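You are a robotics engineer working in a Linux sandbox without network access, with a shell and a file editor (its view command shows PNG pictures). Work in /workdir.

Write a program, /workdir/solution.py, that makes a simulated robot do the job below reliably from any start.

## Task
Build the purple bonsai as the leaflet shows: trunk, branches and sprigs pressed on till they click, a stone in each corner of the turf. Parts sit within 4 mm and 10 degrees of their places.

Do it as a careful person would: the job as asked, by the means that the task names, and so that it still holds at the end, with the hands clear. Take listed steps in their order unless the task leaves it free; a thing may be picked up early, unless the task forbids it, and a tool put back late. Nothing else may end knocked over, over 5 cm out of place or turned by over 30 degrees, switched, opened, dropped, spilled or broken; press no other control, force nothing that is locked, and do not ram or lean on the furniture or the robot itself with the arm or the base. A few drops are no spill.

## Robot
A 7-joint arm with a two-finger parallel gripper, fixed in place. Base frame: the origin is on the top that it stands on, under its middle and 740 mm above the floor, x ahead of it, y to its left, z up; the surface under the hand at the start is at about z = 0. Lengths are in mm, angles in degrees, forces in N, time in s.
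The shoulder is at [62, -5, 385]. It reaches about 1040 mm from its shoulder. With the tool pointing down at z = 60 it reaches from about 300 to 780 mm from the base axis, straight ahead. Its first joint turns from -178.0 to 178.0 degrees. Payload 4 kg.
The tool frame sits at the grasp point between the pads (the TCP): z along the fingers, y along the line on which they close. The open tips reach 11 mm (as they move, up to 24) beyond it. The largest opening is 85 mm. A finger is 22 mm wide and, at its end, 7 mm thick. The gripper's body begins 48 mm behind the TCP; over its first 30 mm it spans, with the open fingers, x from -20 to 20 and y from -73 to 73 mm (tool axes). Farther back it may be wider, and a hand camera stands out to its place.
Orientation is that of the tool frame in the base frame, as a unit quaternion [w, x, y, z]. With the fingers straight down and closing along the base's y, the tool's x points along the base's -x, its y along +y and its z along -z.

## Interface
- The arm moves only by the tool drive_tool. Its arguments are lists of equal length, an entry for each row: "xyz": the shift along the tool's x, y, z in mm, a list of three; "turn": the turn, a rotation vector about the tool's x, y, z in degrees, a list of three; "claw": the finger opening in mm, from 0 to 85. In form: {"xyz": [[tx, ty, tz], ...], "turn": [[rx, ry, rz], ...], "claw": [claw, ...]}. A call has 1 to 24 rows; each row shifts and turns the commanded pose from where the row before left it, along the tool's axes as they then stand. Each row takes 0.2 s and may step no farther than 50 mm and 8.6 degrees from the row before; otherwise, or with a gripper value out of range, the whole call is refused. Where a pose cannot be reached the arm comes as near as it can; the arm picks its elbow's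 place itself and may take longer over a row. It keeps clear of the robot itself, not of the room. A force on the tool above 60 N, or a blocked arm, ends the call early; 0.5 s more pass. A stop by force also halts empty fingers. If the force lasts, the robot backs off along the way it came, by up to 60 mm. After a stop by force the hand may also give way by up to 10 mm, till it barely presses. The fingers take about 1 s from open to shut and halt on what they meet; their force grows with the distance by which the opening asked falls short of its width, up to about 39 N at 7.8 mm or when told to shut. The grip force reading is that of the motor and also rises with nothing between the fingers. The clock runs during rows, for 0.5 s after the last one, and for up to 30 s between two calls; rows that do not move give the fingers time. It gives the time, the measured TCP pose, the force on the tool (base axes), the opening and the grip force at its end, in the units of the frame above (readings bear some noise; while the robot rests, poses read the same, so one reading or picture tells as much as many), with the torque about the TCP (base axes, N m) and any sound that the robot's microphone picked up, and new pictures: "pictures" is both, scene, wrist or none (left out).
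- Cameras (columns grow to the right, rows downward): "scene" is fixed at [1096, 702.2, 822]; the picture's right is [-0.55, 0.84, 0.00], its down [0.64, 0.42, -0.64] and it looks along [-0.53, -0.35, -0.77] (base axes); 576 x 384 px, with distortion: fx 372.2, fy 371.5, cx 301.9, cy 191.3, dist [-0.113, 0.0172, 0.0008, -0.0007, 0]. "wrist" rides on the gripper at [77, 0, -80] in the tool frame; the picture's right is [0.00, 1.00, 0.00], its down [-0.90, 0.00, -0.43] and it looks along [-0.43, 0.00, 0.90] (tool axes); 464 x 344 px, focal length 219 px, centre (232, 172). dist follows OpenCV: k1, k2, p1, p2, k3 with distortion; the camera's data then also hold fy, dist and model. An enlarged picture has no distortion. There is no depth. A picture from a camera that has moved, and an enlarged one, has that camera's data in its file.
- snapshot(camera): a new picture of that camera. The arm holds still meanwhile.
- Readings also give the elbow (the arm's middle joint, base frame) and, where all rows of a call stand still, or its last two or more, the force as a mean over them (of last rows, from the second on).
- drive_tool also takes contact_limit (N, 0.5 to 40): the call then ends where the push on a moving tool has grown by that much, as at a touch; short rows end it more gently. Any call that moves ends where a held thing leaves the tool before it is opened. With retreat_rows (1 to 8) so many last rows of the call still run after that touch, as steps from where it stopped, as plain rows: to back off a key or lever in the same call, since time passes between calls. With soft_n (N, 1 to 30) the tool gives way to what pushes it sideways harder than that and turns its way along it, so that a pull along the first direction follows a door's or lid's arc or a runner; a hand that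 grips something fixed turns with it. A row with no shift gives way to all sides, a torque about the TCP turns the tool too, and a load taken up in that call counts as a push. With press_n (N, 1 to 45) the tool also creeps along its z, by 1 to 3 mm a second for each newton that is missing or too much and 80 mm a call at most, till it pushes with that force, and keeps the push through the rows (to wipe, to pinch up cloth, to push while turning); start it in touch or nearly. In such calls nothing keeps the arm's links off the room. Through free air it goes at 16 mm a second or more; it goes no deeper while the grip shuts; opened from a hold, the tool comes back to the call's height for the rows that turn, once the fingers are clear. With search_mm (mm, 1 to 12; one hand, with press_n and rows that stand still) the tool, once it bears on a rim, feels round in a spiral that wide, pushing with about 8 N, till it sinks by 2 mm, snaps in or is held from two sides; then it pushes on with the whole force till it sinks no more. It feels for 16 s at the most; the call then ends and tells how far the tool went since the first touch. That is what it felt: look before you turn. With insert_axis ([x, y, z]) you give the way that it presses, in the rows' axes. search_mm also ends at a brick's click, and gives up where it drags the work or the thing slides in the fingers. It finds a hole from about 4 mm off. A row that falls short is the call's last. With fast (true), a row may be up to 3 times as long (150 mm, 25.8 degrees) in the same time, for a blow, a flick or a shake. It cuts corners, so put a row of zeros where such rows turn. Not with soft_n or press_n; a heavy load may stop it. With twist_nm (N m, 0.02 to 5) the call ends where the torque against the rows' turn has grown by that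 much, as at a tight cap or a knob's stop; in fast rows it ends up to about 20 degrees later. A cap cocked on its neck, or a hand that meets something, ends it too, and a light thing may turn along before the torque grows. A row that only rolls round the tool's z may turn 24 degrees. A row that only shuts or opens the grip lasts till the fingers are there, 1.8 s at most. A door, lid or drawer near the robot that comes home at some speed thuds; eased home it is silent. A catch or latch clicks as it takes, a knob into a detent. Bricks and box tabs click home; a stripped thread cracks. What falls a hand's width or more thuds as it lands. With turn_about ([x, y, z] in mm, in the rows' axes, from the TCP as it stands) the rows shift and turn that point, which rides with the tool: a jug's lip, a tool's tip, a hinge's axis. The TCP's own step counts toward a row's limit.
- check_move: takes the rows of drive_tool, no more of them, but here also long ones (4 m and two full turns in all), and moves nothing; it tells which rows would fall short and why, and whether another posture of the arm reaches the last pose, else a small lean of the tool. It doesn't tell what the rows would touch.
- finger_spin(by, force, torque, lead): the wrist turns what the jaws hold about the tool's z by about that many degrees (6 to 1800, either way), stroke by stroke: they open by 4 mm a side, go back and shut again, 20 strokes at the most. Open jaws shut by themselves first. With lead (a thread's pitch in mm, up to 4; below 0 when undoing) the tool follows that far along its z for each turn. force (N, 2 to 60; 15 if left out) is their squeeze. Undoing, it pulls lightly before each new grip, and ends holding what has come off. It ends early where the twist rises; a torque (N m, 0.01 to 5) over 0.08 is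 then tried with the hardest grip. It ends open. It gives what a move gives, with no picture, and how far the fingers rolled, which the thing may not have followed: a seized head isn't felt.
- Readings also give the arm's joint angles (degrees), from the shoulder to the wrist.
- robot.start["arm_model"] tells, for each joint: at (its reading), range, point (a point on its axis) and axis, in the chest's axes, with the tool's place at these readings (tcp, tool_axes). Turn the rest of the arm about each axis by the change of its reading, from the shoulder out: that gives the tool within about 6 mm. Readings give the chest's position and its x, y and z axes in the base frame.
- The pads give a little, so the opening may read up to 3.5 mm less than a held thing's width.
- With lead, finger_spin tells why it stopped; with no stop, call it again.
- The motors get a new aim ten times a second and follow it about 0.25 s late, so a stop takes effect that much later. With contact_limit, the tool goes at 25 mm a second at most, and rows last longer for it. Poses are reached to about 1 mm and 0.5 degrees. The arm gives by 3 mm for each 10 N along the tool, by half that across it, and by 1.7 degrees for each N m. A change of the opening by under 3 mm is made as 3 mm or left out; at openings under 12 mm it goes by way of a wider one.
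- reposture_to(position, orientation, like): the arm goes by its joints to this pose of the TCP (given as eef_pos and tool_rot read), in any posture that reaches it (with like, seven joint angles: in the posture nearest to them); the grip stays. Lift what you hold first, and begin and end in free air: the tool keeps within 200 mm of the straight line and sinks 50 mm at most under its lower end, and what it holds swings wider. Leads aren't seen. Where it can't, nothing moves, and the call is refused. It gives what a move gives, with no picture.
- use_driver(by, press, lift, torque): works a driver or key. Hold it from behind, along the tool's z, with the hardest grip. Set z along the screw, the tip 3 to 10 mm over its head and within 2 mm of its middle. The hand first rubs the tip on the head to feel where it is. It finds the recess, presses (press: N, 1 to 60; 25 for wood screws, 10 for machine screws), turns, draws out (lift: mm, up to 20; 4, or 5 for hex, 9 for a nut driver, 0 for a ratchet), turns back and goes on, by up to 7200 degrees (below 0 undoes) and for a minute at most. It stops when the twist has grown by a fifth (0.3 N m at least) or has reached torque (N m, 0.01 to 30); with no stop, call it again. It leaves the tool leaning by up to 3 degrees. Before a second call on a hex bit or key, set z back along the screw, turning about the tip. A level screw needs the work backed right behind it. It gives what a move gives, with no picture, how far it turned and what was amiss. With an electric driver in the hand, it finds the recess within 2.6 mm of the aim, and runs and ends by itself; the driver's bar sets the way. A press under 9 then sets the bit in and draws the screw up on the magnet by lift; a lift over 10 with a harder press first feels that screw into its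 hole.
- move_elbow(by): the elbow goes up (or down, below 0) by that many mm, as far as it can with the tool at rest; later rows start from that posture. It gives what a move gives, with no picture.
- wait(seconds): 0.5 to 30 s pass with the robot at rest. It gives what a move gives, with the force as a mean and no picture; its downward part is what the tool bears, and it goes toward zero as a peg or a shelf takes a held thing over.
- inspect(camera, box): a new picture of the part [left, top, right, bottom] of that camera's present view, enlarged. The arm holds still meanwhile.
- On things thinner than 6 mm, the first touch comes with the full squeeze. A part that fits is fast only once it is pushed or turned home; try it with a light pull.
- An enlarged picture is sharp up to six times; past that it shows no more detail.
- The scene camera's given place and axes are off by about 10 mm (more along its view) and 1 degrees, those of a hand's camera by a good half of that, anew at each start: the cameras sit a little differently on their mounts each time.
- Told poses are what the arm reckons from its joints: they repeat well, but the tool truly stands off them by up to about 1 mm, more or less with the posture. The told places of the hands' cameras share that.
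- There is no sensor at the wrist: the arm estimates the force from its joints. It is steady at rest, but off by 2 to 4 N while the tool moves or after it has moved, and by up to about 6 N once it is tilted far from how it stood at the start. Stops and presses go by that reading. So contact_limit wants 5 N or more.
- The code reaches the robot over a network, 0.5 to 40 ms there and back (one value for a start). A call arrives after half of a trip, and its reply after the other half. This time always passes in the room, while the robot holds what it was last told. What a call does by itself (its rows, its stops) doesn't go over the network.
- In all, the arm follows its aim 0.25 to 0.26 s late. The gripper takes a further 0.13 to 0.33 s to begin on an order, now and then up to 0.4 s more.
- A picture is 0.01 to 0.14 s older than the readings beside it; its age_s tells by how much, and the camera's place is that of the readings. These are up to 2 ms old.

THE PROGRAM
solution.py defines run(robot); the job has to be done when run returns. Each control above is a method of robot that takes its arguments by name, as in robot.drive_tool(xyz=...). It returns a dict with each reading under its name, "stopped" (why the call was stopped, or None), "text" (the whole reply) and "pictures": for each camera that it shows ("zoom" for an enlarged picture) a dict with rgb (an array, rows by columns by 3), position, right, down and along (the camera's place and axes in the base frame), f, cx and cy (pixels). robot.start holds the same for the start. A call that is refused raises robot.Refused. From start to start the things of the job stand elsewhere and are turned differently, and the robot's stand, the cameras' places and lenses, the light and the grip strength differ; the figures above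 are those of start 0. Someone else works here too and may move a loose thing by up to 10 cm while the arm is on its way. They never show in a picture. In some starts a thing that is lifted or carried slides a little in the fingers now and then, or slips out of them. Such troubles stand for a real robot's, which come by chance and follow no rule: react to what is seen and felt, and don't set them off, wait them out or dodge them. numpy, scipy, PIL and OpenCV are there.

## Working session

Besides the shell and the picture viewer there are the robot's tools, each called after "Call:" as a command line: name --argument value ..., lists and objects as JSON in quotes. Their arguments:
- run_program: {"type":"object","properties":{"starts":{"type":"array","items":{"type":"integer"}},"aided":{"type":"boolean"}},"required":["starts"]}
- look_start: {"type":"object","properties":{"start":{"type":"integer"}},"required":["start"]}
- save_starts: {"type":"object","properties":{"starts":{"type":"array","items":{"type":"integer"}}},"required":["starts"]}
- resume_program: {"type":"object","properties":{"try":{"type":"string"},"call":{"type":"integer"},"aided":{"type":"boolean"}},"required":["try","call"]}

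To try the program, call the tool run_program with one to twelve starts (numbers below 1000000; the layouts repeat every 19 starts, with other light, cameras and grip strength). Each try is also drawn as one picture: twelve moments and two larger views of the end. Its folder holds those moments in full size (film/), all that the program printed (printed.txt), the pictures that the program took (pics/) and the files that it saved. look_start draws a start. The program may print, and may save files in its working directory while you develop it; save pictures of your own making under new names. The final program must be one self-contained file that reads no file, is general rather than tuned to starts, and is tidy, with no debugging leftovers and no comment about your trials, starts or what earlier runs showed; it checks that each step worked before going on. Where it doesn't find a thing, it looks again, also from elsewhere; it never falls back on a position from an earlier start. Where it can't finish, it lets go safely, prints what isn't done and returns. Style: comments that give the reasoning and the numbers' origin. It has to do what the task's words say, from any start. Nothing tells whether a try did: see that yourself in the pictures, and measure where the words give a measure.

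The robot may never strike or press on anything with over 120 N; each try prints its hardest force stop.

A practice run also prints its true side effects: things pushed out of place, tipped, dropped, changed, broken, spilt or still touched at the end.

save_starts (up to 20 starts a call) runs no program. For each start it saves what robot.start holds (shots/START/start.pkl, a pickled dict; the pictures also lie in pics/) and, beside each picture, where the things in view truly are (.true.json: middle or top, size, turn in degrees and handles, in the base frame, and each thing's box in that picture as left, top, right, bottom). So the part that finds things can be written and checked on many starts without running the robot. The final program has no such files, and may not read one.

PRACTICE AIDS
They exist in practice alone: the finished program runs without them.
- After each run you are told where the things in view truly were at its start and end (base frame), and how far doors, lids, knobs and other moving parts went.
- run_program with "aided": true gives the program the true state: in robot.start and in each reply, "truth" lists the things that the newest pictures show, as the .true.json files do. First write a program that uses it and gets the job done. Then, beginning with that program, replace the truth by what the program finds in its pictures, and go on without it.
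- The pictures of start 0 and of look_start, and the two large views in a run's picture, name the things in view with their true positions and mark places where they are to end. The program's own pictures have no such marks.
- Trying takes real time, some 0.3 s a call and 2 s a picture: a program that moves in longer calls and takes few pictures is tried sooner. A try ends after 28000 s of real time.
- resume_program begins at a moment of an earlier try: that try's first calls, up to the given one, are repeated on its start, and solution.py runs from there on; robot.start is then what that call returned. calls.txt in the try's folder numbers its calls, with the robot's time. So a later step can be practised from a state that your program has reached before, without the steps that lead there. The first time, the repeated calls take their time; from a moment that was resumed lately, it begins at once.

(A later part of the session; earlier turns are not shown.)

```bash
cd /workdir; cat src/40_parts.py; cat tmp/t50.py; cat exp/x_drop.py
```

```text
PIN_LENGTH, PEG_LENGTH = 11.5, 13.0
ALL_ROUND = np.arange(0, 360, 15.0)


def drum_balls(x, y, low, high, radius):
    """Balls (x, y, z, radius) that fill an upright cylinder, for collision checks."""
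    r = min(radius, (high - low) / 2, max(0.42 * radius, 4.0))
    levels = np.linspace(low + r, high - r, int((high - low - 2 * r) / r) + 2)
    count = int(np.ceil(2 * np.pi * (radius - r) / r)) if radius - r > 2 else 0
    if count == 0:
        return np.array([[x, y, z, radius] for z in np.clip(levels, low + radius / 2, high - radius / 2)])
    middles = np.vstack([ring([x, y, z], radius - r, count) for z in levels] + [[x, y, low + r], [x, y, high - r]])
    return np.column_stack([middles, np.full(len(middles), r)])


def chain_balls(chain, spacing=4.0):
    chain = np.asarray(chain, float)
    along = np.r_[0, np.cumsum(norm(np.diff(chain[:, :3], axis=0)))]
    at = np.linspace(0, along[-1], int(along[-1] / spacing) + 2)
    return np.column_stack([np.interp(at, along, column) for column in chain.T])


def loop_balls(corners, radius, spacing):
    return chain_balls([(*corner, radius) for corner in (*corners, corners[0])], spacing)


def placed_balls(T, balls):
    return np.column_stack([apply(T, balls[:, :3]), balls[:, 3]])


def grips_on(middle, axis, width, cost, depths=(6, 13)):
    """Ways to pinch a cylinder: the closing line turned round its axis, the fingers leant about that line (at 0
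    they point against the axis), their tips so deep past the middle. A slanting pad reaches deeper with its corner,
    so its tip may stay short. Rows of (tool pose, width, cost)."""
    axis = unit(axis)
    first = frame_zy(-axis, EY if abs(axis[1]) < 0.9 else EX)
    grips = []
    for lean in np.arange(-120, 121, 15.0):  # no hand gets at a part's place from below
        across, along = abs(np.sin(np.radians(lean))), abs(np.cos(np.radians(lean)))
        for depth in depths:
            least = depth == min(depths)
            depth -= 9 * along * least * (across > 0.6)
            grips += [(pose(middle, rot(axis * turn) @ first @ rot([0, lean, 0])) @ pose([0, 0, depth - tip_depth(width)]),
                       width, cost + 0.4 * least) for turn in ALL_ROUND]
    return grips


def presses_on(top, width, turns, leans):
    """Ways to set the fingertips' lowest edge on a level face, with what stands on it (so wide) between them."""
    return [(pose(top, rot(turn * UP) @ rot(180 * EX) @ rot(lean * EY)) @ pose([11 * np.sign(lean), 0, -tip_depth(width)]),
             width, abs(lean) / 15) for turn in turns for lean in leans]


def columns(rows):
    return dict(zip(("tool", "width", "cost"), map(np.array, zip(*rows))))


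class Kind:
    """A sort of part: its look, its bulk, and how to hold it. The `firm` grips serve to put it in its place, the
    `presses` to push it home from above. The `holds` (x, y, z, radius) are where it can be pinched anyhow, to lay
    it down another way."""

    def __init__(self, name, shape, balls, firm=(), holds=(), presses=(), spare=12, pins=(), core=None, collars=()):
        self.name, self.shape, self.balls, self.spare, self.pins = name, shape, np.vstack(balls), spare, pins
        self.firm, self.presses, self.holds = columns(firm), columns(presses), np.array(holds, float)
        self.core, self.collars = core, dict(collars)
        self.middle = (self.balls[:, :3].min(0) + self.balls[:, :3].max(0)) / 2
        self.reach = np.max(norm(self.balls[:, :3] - self.middle) + self.balls[:, 3])

    @cached_property
    def grips(self):
        return self.pinches(*self.firm.values())

    def pinches(self, tools, widths, costs):
        """Those grips that really pinch the part, and whose hand clears it when coming in `spare` mm wider."""
        # Limbs are bent and knotty: the pads meet whatever stands out most between them.
        x, y, z = apply(inv(tools), self.balls[:, :3]).transpose(2, 0, 1)
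        tip = tip_depth(widths)[:, None]
        aside = np.hypot(np.maximum(np.abs(x) - 11, 0), np.maximum(np.abs(z - tip + 19) - 19, 0))
        between_pads = (aside < self.balls[:, 3]) & (np.abs(y) < widths[:, None] / 2 + 8)
        bulge = np.sqrt(np.maximum(self.balls[:, 3] ** 2 - aside ** 2, 0))
        high, low = np.where(between_pads, y + bulge, -99).max(1), np.where(between_pads, y - bulge, 99).min(1)
        knotty = high - low - widths
        tools = tools @ pose(np.outer((high + low) / 2 * (knotty > 1), EY))
        free = knotty < (9 if self is STONE else 6)
        widths = widths + 3 * np.ceil(np.maximum(knotty - 1, 0) / 3)
        for width in np.unique(widths[free]):
            rows = free & (widths == width)
            gaps = [gap_to_balls(tools[rows], width, self.balls, slice(2, None), most=5) + 1]
            gaps += [gap_to_balls(tools[rows] @ pose([0, 0, -back]), width + self.spare, self.balls, most=5)
                     for back in (0, 15, 30, 50)]
            free[rows] = np.min(gaps, 0) > 2.5
        return dict(tool=tools[free], width=widths[free], cost=(costs + 0.2 * np.maximum(knotty, 0))[free])

    @cached_property
    def rests(self):
        """The poses in which it lies on a level top at z = 0, its middle over the origin. They are the faces of its
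        hull that have the centre of mass well inside. A sprig lies on its crown's side."""
        if self is STONE:
            return np.eye(4)[None]
        if self is SPRIG:
            return pose([-30, 0, 21.5], rot(90 * EY) @ axis_turns(UP, np.array([0, 35, 145, 180, 215, 325])))
        corners = np.vstack([corners for _, corners in self.shape.pieces(np.array([1e4, 0, 0]))])
        centre = np.average(self.balls[:, :3], 0, self.balls[:, 3] ** 2)
        faces_down = []
        for plane in ConvexHull(corners).equations:
            T = pose(axes=frame_zy(-plane[:3], unit([0.31, 0.83, 0.47])).T)
            points = apply(T, corners - centre)
            feet = points[points[:, 2] < points[:, 2].min() + 0.5, :2]
            inside = -ConvexHull(feet, qhull_options="QJ").equations[:, 2].max() if len(feet) > 3 else 0
            if inside > 7 and -points[:, 2].min() < 42:  # with less it rolls off the socket's round edge
                faces_down.append((inside, shifted(T, np.r_[-apply(T, self.middle)[:2], -apply(T, corners)[:, 2].min()])))
        rests = []
        for _, T in sorted(faces_down, key=lambda face: -face[0]):
            if all(angle_between(T[2, :3], other[2, :3]) > 20 for other in rests):
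                rests.append(T)
        return np.array(rests)

    @cached_property
    def propped(self):
        """On a bare top a branch rolls over. With its main limb on a board's edge it stands on its socket, leaning by
        under 10 degrees. This is that pose, with the origin under the point that bears on the board."""
        for lean in np.arange(0, 15, 0.25):
            T = nudged(np.eye(4), [0, 0, 0, 0, lean, 0], 10.4 * EX)
            x, y, z, radius = min(placed_balls(T, chain_balls(self.shape.limbs[0])), key=lambda ball: ball[2] - ball[3])
            if z - radius < BOARD_TOP:
                return shifted(T, [-x, -y, 0])


def twig_solids(x, y, z):
    """A twig's end: a black cup with its top at z, and the green pin on it."""
    return [("green", drum(x, y, z, z + PIN_LENGTH, 2.35, count=16)), ("black", drum(x, y, z - 7.8, z, 4.35, 5.75, 16))]


def twig_balls(x, y, z):
    return np.vstack([chain_balls([(x, y, z, 2.4), (x, y, z + PIN_LENGTH - 2, 2.4)], 3), [x, y, z - 3.5, 6]])


def limb_holds(limbs):
    return [(*ball[:3], round(ball[3])) for limb in limbs for ball in chain_balls(limb, 9)[1:] if ball[3] > 3]


def branch_kind(name, colour, limbs, pins):
    """Held by its socket, a branch takes the press straight along the peg. Held by its main limb, it can only be set
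    on the peg, and best with the socket near by and on the hand camera's side."""
    solids = [(colour, drum(0, 0, 0, 10.2, 10.37)), ("black", drum(0, 0, 10.2, 25, 10.15))]
    balls = [drum_balls(0, 0, 0, 25, 10.3)] + [chain_balls(limb) for limb in limbs] + [twig_balls(*pin) for pin in pins]
    holds = limb_holds(limbs) + [(0, 0, z, 10.5) for z in (6, 10, 14, 18)] + [(x, y, z - 3, 5.5) for x, y, z in pins]
    firm = grips_on([0, 0, 15], UP, 21, 0)
    for before, ball, after in zip(*(np.array(limbs[0])[k:] for k in range(3))):
        if 15 < ball[0] < 62:
            firm += [(tool, width, cost + 2.0 * (tool[0, 0] > 0))
                     for tool, width, cost in grips_on(ball[:3], (after - before)[:3], 12, 2.5 + ball[0] / 30, (8,))]
    return Kind(name, Shape(solids + [s for pin in pins for s in twig_solids(*pin)], limbs), balls, firm, holds,
                presses_on([2, 0, 25], 13, (0, 180), np.arange(-18, 19, 3)), pins=pins, collars={colour: (0, 0, 5)})


# The tops of the trunk's collars, with the heading of the branch that goes on each; and its own pin.
STUBS = {"red": ((-40, 0, 62), 180), "yellow": ((42, 0, 82), 0), "blue": ((-2, 42, 102), 90)}
TRUNK_TIP = (0, -12, 166)


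def trunk_kind():
    """It is held by its upper stem, as the planter's rim leaves no room at its foot. Held by a collar, it can only
    be set on its peg: a push so far off the axis would jam it."""
    solids = [("black", drum(0, 0, 0, 39, 15.5))] + twig_solids(*TRUNK_TIP)
    balls = [drum_balls(0, 0, 0, 39, 15.5), twig_balls(*TRUNK_TIP)] + [chain_balls(limb) for limb in TRUNK_LIMBS]
    holds = limb_holds(TRUNK_LIMBS) + [(0, 0, z, 15.5) for z in (8, 16, 24, 32)] + [(*(TRUNK_TIP - 3 * UP), 5.5)]
    stem = np.array(TRUNK_LIMBS[0])
    firm = [grip for k in (7, 10, 11) for grip in grips_on(stem[k, :3], stem[k + 1, :3] - stem[k - 1, :3], round(2 * stem[k, 3]), 0)]
    for colour, ((x, y, z), _) in STUBS.items():
        solids += [(colour, drum(x, y, z - 7.9, z, 10.45)), ("black", drum(x, y, z - 12.9, z - 7.9, 7.5, 10.05)),
                   ("hidden", block((x - 4.3, x + 4.3), (y - 4.3, y + 4.3), (z, z + PEG_LENGTH)))]  # mirrors its surroundings
        balls += [drum_balls(x, y, z - 10, z, 10.45), drum_balls(x, y, z, z + PEG_LENGTH, 5)]
        holds += 2 * [(x, y, z - 4, 10.5)] + [(x, y, z + 6, 4.5)]
        firm += grips_on([x, y, z - 4], UP, 21, 2.5, depths=(7, 12))
    return Kind("trunk", Shape(solids, TRUNK_LIMBS), balls, firm, holds, presses_on(TRUNK_TIP, 5, ALL_ROUND, (-15, 0, 15)),
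                pins=[TRUNK_TIP], collars={colour: top - 4 * UP for colour, (top, _) in STUBS.items()})


CROWN = np.array([0, 0, 43.0])  # the middle of a sprig's crown, which is 42 mm thick and 36 mm long


def sprig_shape(squeeze=1.0, bush=1.0):
    """The smooth stem is what can be measured; the ragged crown only hides it. A grip flattens the stem too (along y)."""
    crown = [ring(CROWN + bush * z * UP, bush * radius, 16) for z, radius in ((-22, 12), (-15, 22), (0, 26), (15, 21), (22, 9))]
    return Shape([("lilac", drum(0, 0, 0, 22, 5.9) * [1, squeeze, 1]), ("hidden", drum(0, 0, 21, 28, 6.5, count=12)),
                  ("leaves", np.vstack(crown))])


def sprig_kind():
    # Only a stem that leans toward the hand camera is seen past the crown.
    firm = [(tool, width, cost + 2.0 * np.clip(1 + tool[2, 0] / 0.4, 0, 1) + 1.0 * (tool[2, 2] > 0.1))
            for tool, width, cost in grips_on(CROWN, UP, 42, 0, depths=(8, 14))]
    return Kind("sprig", sprig_shape(), [drum_balls(0, 0, 24, 60, 21.5), drum_balls(0, 0, 0, 26, 6)], firm,
                [(0, 0, 35, 21), (*CROWN, 21), (0, 0, 51, 21), (0, 0, 8, 6)],
                presses_on([0, 0, 60], 0, ALL_ROUND, (-40, -20, 0, 20, 40)), spare=14)


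def stone_kind():
    balls = [[x, y, 10, 10] for x in (-7, 0, 7) for y in (-3.3, 3.3)]
    # From above, as tilted pads would roll it. Across, it is widest 14 mm up, so the fingertips may stay above its
    # middle and clear the rim in a corner of the turf. Along, it is widest in the middle and squirts out of such a grip.
    firm = [(pose([0, 0, 10], rot(turn * UP) @ rot(180 * EX) @ rot(lean * EY)) @ pose([0, 0, depth - abs(lean) / 15 - tip_depth(width)]),
             width, cost + abs(lean) / 30)
            for turns, width, depth, cost in (((0, 180), 27, 2, 0), ((0, 180), 27, -1, 4), ((90, 270), 35, 3.5, 1))
            for turn in turns for lean in (-30, -15, 0, 15, 30)]
    return Kind("stone", Shape([("stone", STONE_CORNERS)]), [balls], firm, [(0, 0, 10, 13.5)], spare=9)


def rounded(a, b, radius, z):
    """The outline of a level rectangle with half sides a and b and round corners."""
    return np.vstack([[sx * (a - radius), sy * (b - radius), z] + radius * heading(np.arange(0, 91, 15.0) + 90 * quarter)
                      for quarter, (sx, sy) in enumerate([(1, 1), (-1, 1), (-1, -1), (1, -1)])])


# The planter's origin is the middle of its foot; its label faces -y, and the peg stands 10 mm left of the middle.
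TURF, RIM = 56.0, 73.7
TRUNK_SEAT = pose([-10, 0, 64.6])
STONE_PLACES = [pose([x, y, TURF]) for x in (-74, 74) for y in (-34, 34)]


def planter_kind():
    lip = np.vstack([rounded(113, 68.1, 12.6, RIM), rounded(114.7, 69.8, 14.3, RIM - 1.7), rounded(114.7, 69.8, 14.3, 58.4)])
    pot = np.vstack([rounded(108, 63, 14, 58.4), rounded(100, 55, 14, 0)])
    shape = Shape([("white", lip), ("hidden", pot), ("grey", drum(-10, 0, 64.4, 64.6, 19.2))])
    walls = [loop_balls(rounded(110.4, 65.4, 10, RIM - 4.5), 4.6, 5), loop_balls(rounded(108.5, 63.5, 10, 60), 6.3, 8)]
    return Kind("planter", shape, walls + [drum_balls(-10, 0, 52, 64.6, 19.2), drum_balls(-10, 0, 64, 82, 7.5)],
                core=block((-108, 108), (-63, 63), (0, TURF - 1)))


def board_kind(name, a, b, pegs, radius):
    """A board 14 mm thick with half sides a and b, and pegs 13 mm high. Its edges are faint, hence 2 mm more bulk."""
    core = block((-a, a), (-b, b), (0, BOARD_TOP))
    balls = [loop_balls(block((5 - a, a - 5), (5 - b, b - 5), [7])[[0, 1, 3, 2]], 7, 6)]
    balls += [[[x, y, z, radius] for z in (17, 23)] for x, y in pegs]
    return Kind(name, Shape([]), balls, pins=[(x, y, BOARD_TOP + 4) for x, y in pegs], core=core)


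BOARD_TOP = 14.0
BOARDS = [board_kind("sprig board", 100, 135, block((-75, 0, 75), (-112.5, -37.5, 37.5, 112.5), [0])[:, :2], 4),
          board_kind("branch board", 115, 150, [(-76, 85), (65, 75), (30, -6), (-33, -121)], 8)]


PLANTER, STONE, TRUNK, SPRIG = planter_kind(), stone_kind(), trunk_kind(), sprig_kind()
BRANCHES = {
    "red": branch_kind("long branch", "red", LONG_LIMBS, [(100, 0, 44), (57, 34, 56), (52, -34, 62)]),
    "yellow": branch_kind("short branch", "yellow", SHORT_LIMBS, [(84, 0, 42), (40, -34, 54), (42, 34, 60)]),
    "blue": branch_kind("forked branch", "blue", FORKED_LIMBS, [(72, 0, 44), (26, 31, 58), (30, -31, 62)])}


class Part(Body):
    def __init__(self, kind, at, play=(4, 4, 4, 6, 6, 6)):
        super().__init__(kind.shape, at, play, pivot=kind.middle)
        self.kind, self.views = kind, []
        self.tried, self.failures = [], 0  # the grips that have failed on it, and how often it has as a whole

    @property
    def on_peg(self):
        """Whether it stands upright on a board."""
        return self.kind is not STONE and self.pose[2, 2] > 0.99 and abs(self.pose[2, 3] - BOARD_TOP) < 5

    @property
    def middle(self):
        return apply(self.pose, self.kind.middle)

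    def is_at(self, other):
        """Whether two finds of a kind must be one and the same thing. A sprig's stem may have been mistaken."""
        heart = CROWN if self.kind is SPRIG else self.kind.middle
        return norm(apply(self.pose - other.pose, heart)) < 25

    @property
    def balls(self):
        return placed_balls(self.pose, self.kind.balls)


import sys; sys.path.insert(0,'/workdir')
from dev import *
job,steps=loadjob('044_start15','trouble3')
for k in BLACK_KINDS:
    print(k.name,[ (r[2,:3].round(2).tolist(),round(float(angle_between(r[:3,2],UP)))) for r in k.rests])
step=steps[5]; part,seat_cost=job.choose(step); kind=part.kind
print('part up in own frame',part.pose[2,:3].round(2),part.middle.round())
for f in (1,5):
    part.failures=f
    grips,total,q,rests,onward=job.plan_detour(part,seat_cost)
    held=DEV['held']; ob=job.obstacles(part)
    cost=job.pick_costs(part,grips)[0]+grips['cost']
    print('picks',len(cost),np.sort(cost)[[0,10,-1]].round(1))
    R,risk=job.spread_out(kind,kind.rests,ob,12,True)
    tot=job.rate(R,held,ob,EASE)[0]+cost
    fin=some_best(seat_cost,80)
    on=(job.rate(R,subset(kind.grips,fin),ob,kind.spare)[0]+seat_cost[fin]).min(1)
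    ups=R[:,2,:3].round(2); U,inv_=np.unique(ups+0.0,axis=0,return_inverse=True); inv_=inv_.ravel()
    for c,u in enumerate(U):
        m=inv_==c; print(u,'n',m.sum(),'to rest %.1f'%(tot[m].min(1)+risk[m]).min(),'feasible',np.isfinite(tot[m]).sum(),'onward %.1f'%on[m].min(),np.isfinite(on[m]).sum(),'both %.1f'%(tot[m].min(1)+on[m]).min())
def dropper(job, steps):
    rng = np.random.default_rng(int(abs(DEV["start"]["eef_pos"][0]) * 10))
    plan = {s.name: (rng.choice(["lineup", "approach", "side"]), rng.random() < 0.3) for s in steps
            if rng.random() < {STONE: 0.2, SPRIG: 0.4}.get(s.kind, 0.5)}
    log("PLAN", plan)
    arm, line_up, bring = job.arm, job.line_up, job.bring
    now = {}
    def drop(back):
        log("FORCED DROP", now["step"].name, back)
        arm.grip(arm.opening + 12); arm.call("wait", seconds=0.6)
        if back: arm.drive([arm.aim @ pose([0, 0, -25])])
        arm.grip(0)
    def lined(step, place):
        r = line_up(step, place)
        if plan.get(step.name, [0])[0] == "lineup":
            drop(plan.pop(step.name)[1])
        return r
    def approach(step, costs, f=job.approach):
        now["step"] = step
        def brought(*a, **k):
            r = bring(*a, **k)
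            if plan.get(step.name, [0])[0] in ("approach", "side"):
                how, back = plan.pop(step.name)
                if how == "side": arm.line(shifted(arm.aim, np.r_[rng.normal(size=2) * 18, 25]))
                drop(back)
            return r
        job.bring = brought
        try: return f(step, costs)
        finally: job.bring = bring
    job.line_up, job.approach = lined, approach
```

```bash
cd /workdir; cat src/72_find_parts.py; cat tmp/ed.py
```

```text
def pallor_step(view, inner, outer, full):
    """How much paler the outer points look than the inner ones, from -1 to 1."""
    seen = (view.probe("open", inner) > 0.99) & (view.probe("open", outer) > 0.99)
    return np.clip((view.probe("pallor", outer) - view.probe("pallor", inner)) / full, -1, 1) * seen


def find_board(kind, views, places):
    """A board is told from the table by its slightly warmer colour. Its stripes mimic edges, so the steel pegs decide."""
    a, b = kind.core[-1, :2]
    ticks = np.linspace(-0.9, 0.9, 10)
    edge = np.vstack([block((-a, a), b * ticks, [BOARD_TOP]), block(a * ticks, (-b, b), [BOARD_TOP])])
    outward = np.where(np.abs(edge) >= [a, b, 99], np.sign(edge), 0)
    pegs = np.array(kind.pins)

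    def steps(T, inner, outer, full):
        inner, outer = apply(T, inner), apply(T, outer)
        return np.array([pallor_step(view, inner, outer, full) * (np.abs(view.probe("pallor", outer) - 0.62) < 0.3)
                         * (view.probe("pallor", inner) > 0.3) * (view.probe("lilac", inner) < 0) for view in views])

    def rate(T, widths, peg_weight):
        score = np.mean([steps(T, edge - w * outward, edge + w * outward, 0.06).mean((0, 2)) for w in widths], 0)
        if peg_weight:
            spots = np.minimum(*(np.abs(steps(T, pegs, pegs + side * EY, 0.12)) for side in (-14, 14)))
            score += peg_weight * spots.mean((0, 2))
        return score

    poses = level_poses(places, 10)
    poses = climb(poses[poses[:, 1, 0] >= 0], lambda T: rate(T, (8, 18, 35), 0), np.array([10, 10, 0, 0, 0, 4]),
                  seeds=40, rounds=4, tries=30)[0]
    turns = axis_turns(UP, np.add.outer((0, 180), np.arange(-6, 7, 2)).ravel())
    near = pose(block(np.arange(-40, 41, 4), np.arange(-8, 9, 4), [0])[:, None], turns).reshape(-1, 4, 4)
    poses = np.vstack([T @ near for T in distinct(poses, 3, 25, 7)])
    poses, scores = climb(poses, lambda T: rate(T, (3, 8), 1), np.array([3, 3, 0, 0, 0, 1]), seeds=20, rounds=5, tries=30)
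    log(kind.name, poses[0, :2, 3], "score %.2f" % scores[0])  # DEV
    return Part(kind, poses[0]) if scores[0] > 0.2 else None


def pick_peaks(points, votes, views, radius, need):
    """The points that most views vote for (views x points). Each one that is taken explains the votes along its rays."""
    peaks = []
    while True:
        total = np.where((votes > 0.4).sum(0) >= need, votes.sum(0), -np.inf)
        if not len(total) or total.max() < 0.6 * need:
            return peaks
        peak = points[total.argmax()]
        peaks.append(peak)
        for row, view in zip(votes, views):
            behind = norm(np.cross(points - peak, unit(peak - view.pose[:3, 3]))) < radius
            row[behind] = np.minimum(row[behind], 0)
        votes[:, norm(points - peak) < 1.2 * radius] = -1


def facing(view, points, radius, count):
    """Round each point, a ring that faces the camera."""
    axes = frame_zy(points - view.pose[:3, 3], view.pose[:3, 1])
    return points[:, None] + ring([0, 0, 0], radius, count) @ np.swapaxes(axes, 1, 2)


def open_mean(view, values, points):
    """The mean over those points that are not hidden; it fades if most of them are."""
    return values.sum(-1) / np.maximum(view.probe("open", points).sum(-1), 0.55 * points.shape[-2])


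def crown_votes(view, points):
    inner, outer = np.concatenate([facing(view, points, 8, 4), facing(view, points, 18, 12)], 1), facing(view, points, 29, 12)
    return open_mean(view, view.probe("lilac", inner), inner) - 0.5 * np.maximum(view.probe("purple", outer), 0).mean(-1)


STEM_PROBES = np.vstack([ring([0, 0, z], 3, 4) for z in (3, 8, 13)])


def find_sprigs(views, places):
    """Crowns first (lying, propped up or standing), then the way each stem points."""
    points = (places[:, None] + np.outer((21, 32, 43), UP)).reshape(-1, 3)
    points = points[sum(view.probe("lilac", points) > 0 for view in views) >= min(2, len(views))]
    votes = np.array([crown_votes(view, points) for view in views]).reshape(len(views), -1)
    sprigs = [pose_sprig(views, crown, np.unique(places[norm((places - crown)[:, :2]) < 25, 2]))
              for crown in pick_peaks(points, votes, views, 27, min(2, len(views)))]
    sprigs.sort(key=lambda sprig: -sprig.match * sprig.seen)
    return [sprig for k, sprig in enumerate(sprigs) if not any(sprig.is_at(better) for better in sprigs[:k])]


def pose_sprig(views, crown, levels):
    """Its crown is a drum, so it nearly always lies flat on one of these levels, or stands on either end."""

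    def rate(T):
        stem = apply(T, STEM_PROBES)
        score = -0.3 * np.maximum(2 + levels[0] - stem[..., 2].min(-1), 0) - 0.3 * np.maximum(16 + levels[0] - apply(T, CROWN)[:, 2], 0)
        for view in views:
            beyond = view.probe("stem", apply(T, ring([0, 0, -7], 3, 4))).mean(-1)
            in_sight = norm(np.cross(T[:, :3, 2], unit(crown - view.pose[:3, 3]))) > 0.7
            in_sight |= T[:, :3, 2] @ (crown - view.pose[:3, 3]) > 0
            shown = (view.probe("lilac", stem) + view.probe("stem", stem)).mean(-1) - 0.3 * beyond
            score += 2 * crown_votes(view, apply(T, CROWN)) + np.where(in_sight, shown, np.minimum(shown + 1, 1))
        return score / len(views)

    def best(stems, heights, play, handicap=0.0):
        """The probes only come near: a clear outline of the stem counts as well."""
        axes = frame_zy(stems, unit([0.31, 0.83, 0.47]))
        poses = np.vstack([pose(np.r_[crown[:2], z] - axes @ CROWN, axes) for z in heights])
        poses, scores = climb(poses, rate, np.array(play), CROWN, seeds=6, tries=40)
        sprig = Part(SPRIG, poses[0], np.maximum(0.6 * np.array(play), 0.3))
        fit([sprig], nearest, (4, 3, 2, 1.2, 0.8))
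        return scores[0] + sprig.match * min(sprig.seen / 20, 1) - handicap, sprig

    nearest = sorted((view for view in views if view.probe("open", crown[None])[0] > 0.5),
                     key=lambda view: norm(view.pose[:3, 3] - crown) / view.focal[0])[:4]
    azimuths = np.arange(0, 360, 10)
    ways = [best(heading(azimuths), levels + 21, [3, 3, 0, 0, 0, 10]), best([UP], levels + 43, [3, 3, 0, 0, 0, 0]),
            best([-UP], levels + 17, [3, 3, 0, 0, 0, 0]),
            best(np.vstack([heading(azimuths, e) for e in (-35, 0, 35)]), [crown[2]], [3, 3, 4, 10, 10, 10], 0.45)]
    DEV["sprig"] = [w[0] for w in ways]  # DEV
    return max(ways, key=lambda way: way[0])[1]


def stone_votes(view, points):
    inner, outer = facing(view, points, 6.5, 10), facing(view, points, 23, 10)
    return np.minimum(-open_mean(view, pallor_step(view, inner, outer, 0.1), outer), open_mean(view, view.probe("white", inner), inner))


def find_stones(views, places):
    points = places + 10 * UP
    points = points[sum(view.probe("white", points) > 0 for view in views) >= min(2, len(views))]
    votes = np.array([stone_votes(view, points) for view in views]).reshape(len(views), -1)
    return [pose_stone(views, middle - 10 * UP) for middle in pick_peaks(points, votes, views, 20, min(2, len(views)))]


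def pose_stone(views, foot):
    """The votes follow the lit side and may be 8 mm off. The steepest views show the cleanest outline."""
    views = [view for view in views if view.probe("open", foot[None] + 10 * UP)[0] > 0.5]
    views = sorted(views, key=lambda view: -unit(view.pose[:3, 3] - foot)[2])[:3]
    rough = Part(STONE, pose(foot), (8, 8, 0.1, 0.1, 0.1, 40))
    fit([rough], views, (12, 10, 8, 6, 5))
    stones = [Part(STONE, rough.pose @ T, (3, 3, 0.1, 0.3, 0.3, 25)) for T in level_poses([0, 0, 0], 45)]
    for stone in stones:
        fit([stone], views, (5, 4, 3, 2, 1.2, 0.8))
    return max(stones, key=lambda stone: stone.match)


@lru_cache(None)
def probes_of(kind):
    """Rows of colour, points, weight, and the leeway in mm that a collar's far side calls for."""
    black = np.vstack([limb[::2, :3] for limb in kind.shape.limbs] + [[0, 0, 16], [0, 0, 22]])
    return [("black", black, 2.0, 0), ("green", np.array(kind.pins) + 6 * UP, 0.35 * len(kind.pins), 2),
            *((colour, np.array([middle], float), 0.5, 12) for colour, middle in kind.collars.items())]


def black_score(kind, poses, views, leeway):
    """A collar that is not seen may just be hidden by the part itself, so that counts little against a pose."""
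    score = 0
    for colour, points, weight, more in probes_of(kind):
        points = apply(poses, points)
        for view in views:
            score += weight * np.maximum(view.probe(colour, points, leeway + more), -0.3 if colour in kind.collars else -1).mean(-1)
    return score / len(views)


def find_spots(views, colour, level, allowed):
    """Places where the views agree on a small patch of this colour; collars may show in one view only."""
    spots = [(view, view.blobs(colour)[0][:40]) for view in views]
    points = np.vstack([view.on_level(pixels, level + z) for view, pixels in spots for z in range(4, 110, 5)])
    points = points[allowed(points)]
    points = points[np.all([view.probe("black", points, 40) + view.probe("open", points) > -0.2 for view in views], 0)]
    votes = np.array([np.maximum(view.probe(colour, points, 8), -0.1) for view in views]).reshape(len(views), -1)
    return pick_peaks(points, votes, views, 12, min(2 if colour == "green" else 1, len(views)))[:14 if colour == "green" else 3]


ANY_TURN = Rotation.random(2000, random_state=0).as_matrix()


def settle(part, views):
    """Fits a black part. A collar that shows one side only may have drawn the search 10 mm off, so a fair fit is
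    tried again with a longer reach."""
    fit([part], views, (5, 4, 3, 2, 1.2, 0.8))
    for reach in (5, 10, 10):
        if 0.2 < part.match < 0.45:
            trial = copy(part)
            fit([trial], views, (*np.linspace(reach, 3, reach - 2), 2, 1.2, 0.8))
            part = trial if trial.match > part.match - 0.03 else part
    return part


def black_candidates(kind, views, spots, level, allowed):
    """Hangs the part by its pins and collars on the spots of their colours, turned every way, and fits the best poses."""

    def rate(T, leeway):
        lowest = (apply(T, kind.balls[::5, :3])[..., 2] - kind.balls[::5, 3]).min(-1) - level  # it lies there or on a board
        return black_score(kind, T, views, leeway) - 0.04 * np.maximum(np.abs(lowest - 7) - 7 - leeway / 2, 0)

    hooks = [("green", pin + 6 * UP) for pin in kind.pins] + list(kind.collars.items())
    poses = [pose(place - ANY_TURN @ hook, ANY_TURN) for colour, hook in hooks for place in spots[colour]]
    if not poses:
        return []
    poses = np.vstack(poses)
    lowest = apply(poses, np.array([[0, 0, 10], *kind.pins]))[..., 2].min(-1) - level
    poses = poses[(lowest > -8) & (lowest < 50) & allowed(apply(poses, kind.middle))]
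    parts = []
    while len(poses) and len(parts) < 12 and not any(part.match > 0.5 for part in parts):
        best = climb(poses, lambda T: rate(T, 20), np.array([4, 4, 4, 8, 8, 8]), kind.middle, seeds=100, rounds=4, tries=25)[0]
        best = climb(best, lambda T: rate(T, 5), np.array([3, 3, 3, 4, 4, 4]), kind.middle, seeds=40, rounds=6, tries=30)[0]
        for T in distinct(best, 4, 15, 15):
            parts.append(part := settle(Part(kind, T), views))
            part.rank = part.match + 0.3 * rate(part.pose[None], 5)[0]
            poses = poses[norm(apply(poses, kind.middle) - part.middle) > 80]  # a like part or a dark corner may have drawn the search
    log(kind.name, [(round(p.rank, 2), round(p.match, 2), p.middle.round()) for p in parts])  # DEV
    return [part for part in parts if part.match > 0.33]


def find_black_parts(kinds, views, level, allowed):
    spots = {colour: find_spots(views, colour, level, allowed) for colour in {"green"}.union(*(kind.collars for kind in kinds))}
    return [part for kind in kinds for part in black_candidates(kind, views, spots, level, allowed)]


def share_out(candidates):
    """The branches are much alike, so each place goes to the kind that fits it best."""
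    found = []
    for part in sorted(candidates, key=lambda part: -part.rank):
        if all(other.kind is not part.kind and not overlap(part, other) for other in found):
            found.append(part)
    return found


def overlap(a, b):
    return (cKDTree(a.balls[:, :3]).query(b.balls[:, :3])[0] < 7).mean() > 0.15


def hold_play(kind):
    """How far from where it was pinched a part is mostly found. A crown rolls, a stone's flat sides keep it level."""
    return np.array({SPRIG: [2, 0.8, 2, 3, 5, 3], STONE: [1, 0.8, 1, 1.5, 2, 5]}.get(kind, [1.2, 0.8, 1.2, 3, 5, 3]), float)


def presence(part, views):
    """From -1 to 1, how well the views show a part where it is thought to be."""
    if part.kind is STONE:
        twin = Part(STONE, part.pose, (1, 1, 0.5, 1, 1, 3))
        fit([twin], views)
        return 2 * twin.match - 0.6
    if part.kind is SPRIG:
        return np.mean([crown_votes(view, apply(part.pose, CROWN)[None])[0] for view in views])
    points = apply(part.pose, probes_of(part.kind)[0][1])
    return np.mean([open_mean(view, view.probe("black", points, 6), points) for view in views])


def swung_poses(held, view, pinch):
    """Pinched by a twig or a collar, a black part may swing round by 40 degrees. These poses suit its colours best."""
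    six = np.random.default_rng(0).normal(size=(3000, 6)) * [2, 1, 2, 15, 25, 15]
    pivot, turns = apply(inv(held.pose), pinch), rot(six[:, 3:]) @ held.pose[:3, :3]

    def rate(T):
        return black_score(held.kind, view.tool @ T, [view], 4) - 0.03 * norm((apply(T, pivot) - pinch) * [1, 3, 1])

    poses = climb(pose(pinch + six[:, :3] - turns @ pivot, turns), rate, np.array([2, 1, 2, 4, 4, 4]), pivot,
                  seeds=60, rounds=5, tries=30)[0]
    return distinct(poses, 8, 6, 10)


def find_in_hand(held, view, opening):
    """The pads centre a part, but it may roll between them, turn or slide. If it is not found near where it is
    thought to be, fits start from farther and farther off."""
    kind, play, pinch = held.kind, hold_play(held.kind), np.array([0, 0, tip_depth(opening) - 9])
    if kind is SPRIG:
        held.shape = sprig_shape(min(opening / 40, 1))
        held.pose = pose(held.pose[:3, 3], frame_zy(held.pose[:3, 2], EY))
        pinch = apply(held.pose, CROWN)
    if kind is STONE and opening < 29:  # it has turned its narrow side to the pads
        across = held.pose[:3, 1] * np.sign(held.pose[1, 1])
        held.pose = nudged(held.pose, np.r_[0, -held.middle[1], 0, np.degrees(np.cross(across, EY))], held.middle)
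    random, trials = np.random.default_rng(0), []
    for count, scatter in ((1, 0), (8, 1), (20, 2)):
        nudges = scatter * random.normal(size=(count, 6)) * play * [1.5, 0.4, 1.5, 1.7, 1.7, 1.7]
        starts = [nudged(held.pose, six, pinch) for six in nudges]
        if scatter == 1 and kind in BLACK_KINDS:
            starts += swung_poses(held, view, pinch)
        for start in starts:
            trial = Body(held.shape, start, max(1, scatter) * play, True, apply(inv(start), pinch))
            fit([trial], [view], (6, 5, 4, 3, 2, 1.2, 0.8, 0.6))
            moved = np.r_[apply(trial.pose @ inv(held.pose), pinch) - pinch, rotvec(trial.pose[:3, :3] @ held.pose[:3, :3].T)] / play
            filled = view.probe("stem", apply(trial.placed(view), STEM_PROBES)).mean() if kind is SPRIG else 1  # or it lies on leaves
            trials.append((trial.match * min(trial.seen / 14, 1) - 0.015 * norm(moved) - 2 * max(0.3 - filled, 0), trial))
        score, best = max(trials, key=lambda trial: trial[0])
        if score > (0.65 if kind is SPRIG else 0.5):
            break
    log("   in hand tries", len(trials), "score %.2f" % score)  # DEV
    if score > 0.25:
        held.pose, held.pivot = best.pose, best.pivot
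    held.match, held.seen = best.match, best.seen
    return score > 0.25


def find_stem(scene, held, eye):
    """Slides the end of a held sprig's stem along the line of sight from another eye, till its outline parts stem
    colour from the rest in the scene camera's picture. Returns that shift, or None. Nothing counts as hidden here,
    as the rough shape of the hand would often cover a stem that does show."""
    view, at = copy(scene), held.placed(scene)
    view.screens, view.masks = [], {}
    o = outline(view, [Body(Shape([("lilac", held.shape.solids[0][1])]), at)], 2)
    if o is None:
        return None
    low, sight = apply(inv(at), o["point"])[:, 2] < 9, unit(at[:3, 3] - eye)
    along, aside = block(np.arange(-12, 12.1, 0.4), (-1.2, 0, 1.2), [0]).T[:2]
    shifts = np.outer(along, sight) + np.outer(aside, unit(np.cross(sight, at[:3, 3] - view.pose[:3, 3])))
    pixels, depth = view.project(o["point"][low] + shifts[:, None])
    score = stem_step(view, pixels, view.focal[0] / depth[..., None] * o["normal"][low]).mean(1) / 2 - 0.03 * np.abs(aside)
    k = np.argmax(score - 0.01 * np.abs(along))
    return along[k] * sight if score[k] > 0.4 else None


def sub(path, old, new, count=1):
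    path=[p for p in __import__('glob').glob('/workdir/src/'+path+'*')][0] if path[0].isdigit() else path
    s=open(path).read(); assert s.count(old)>=1, (path, old); assert count==0 or s.count(old)==1,(path,'twice',old); open(path,'w').write(s.replace(old,new))
def between(path, first, last, new):
    path=[p for p in __import__('glob').glob('/workdir/src/'+path+'*')][0] if path[0].isdigit() else path
    s=open(path).read(); a=s.index(first); b=s.index(last,a) if last else len(s); open(path,'w').write(s[:a]+new+s[b:])
```

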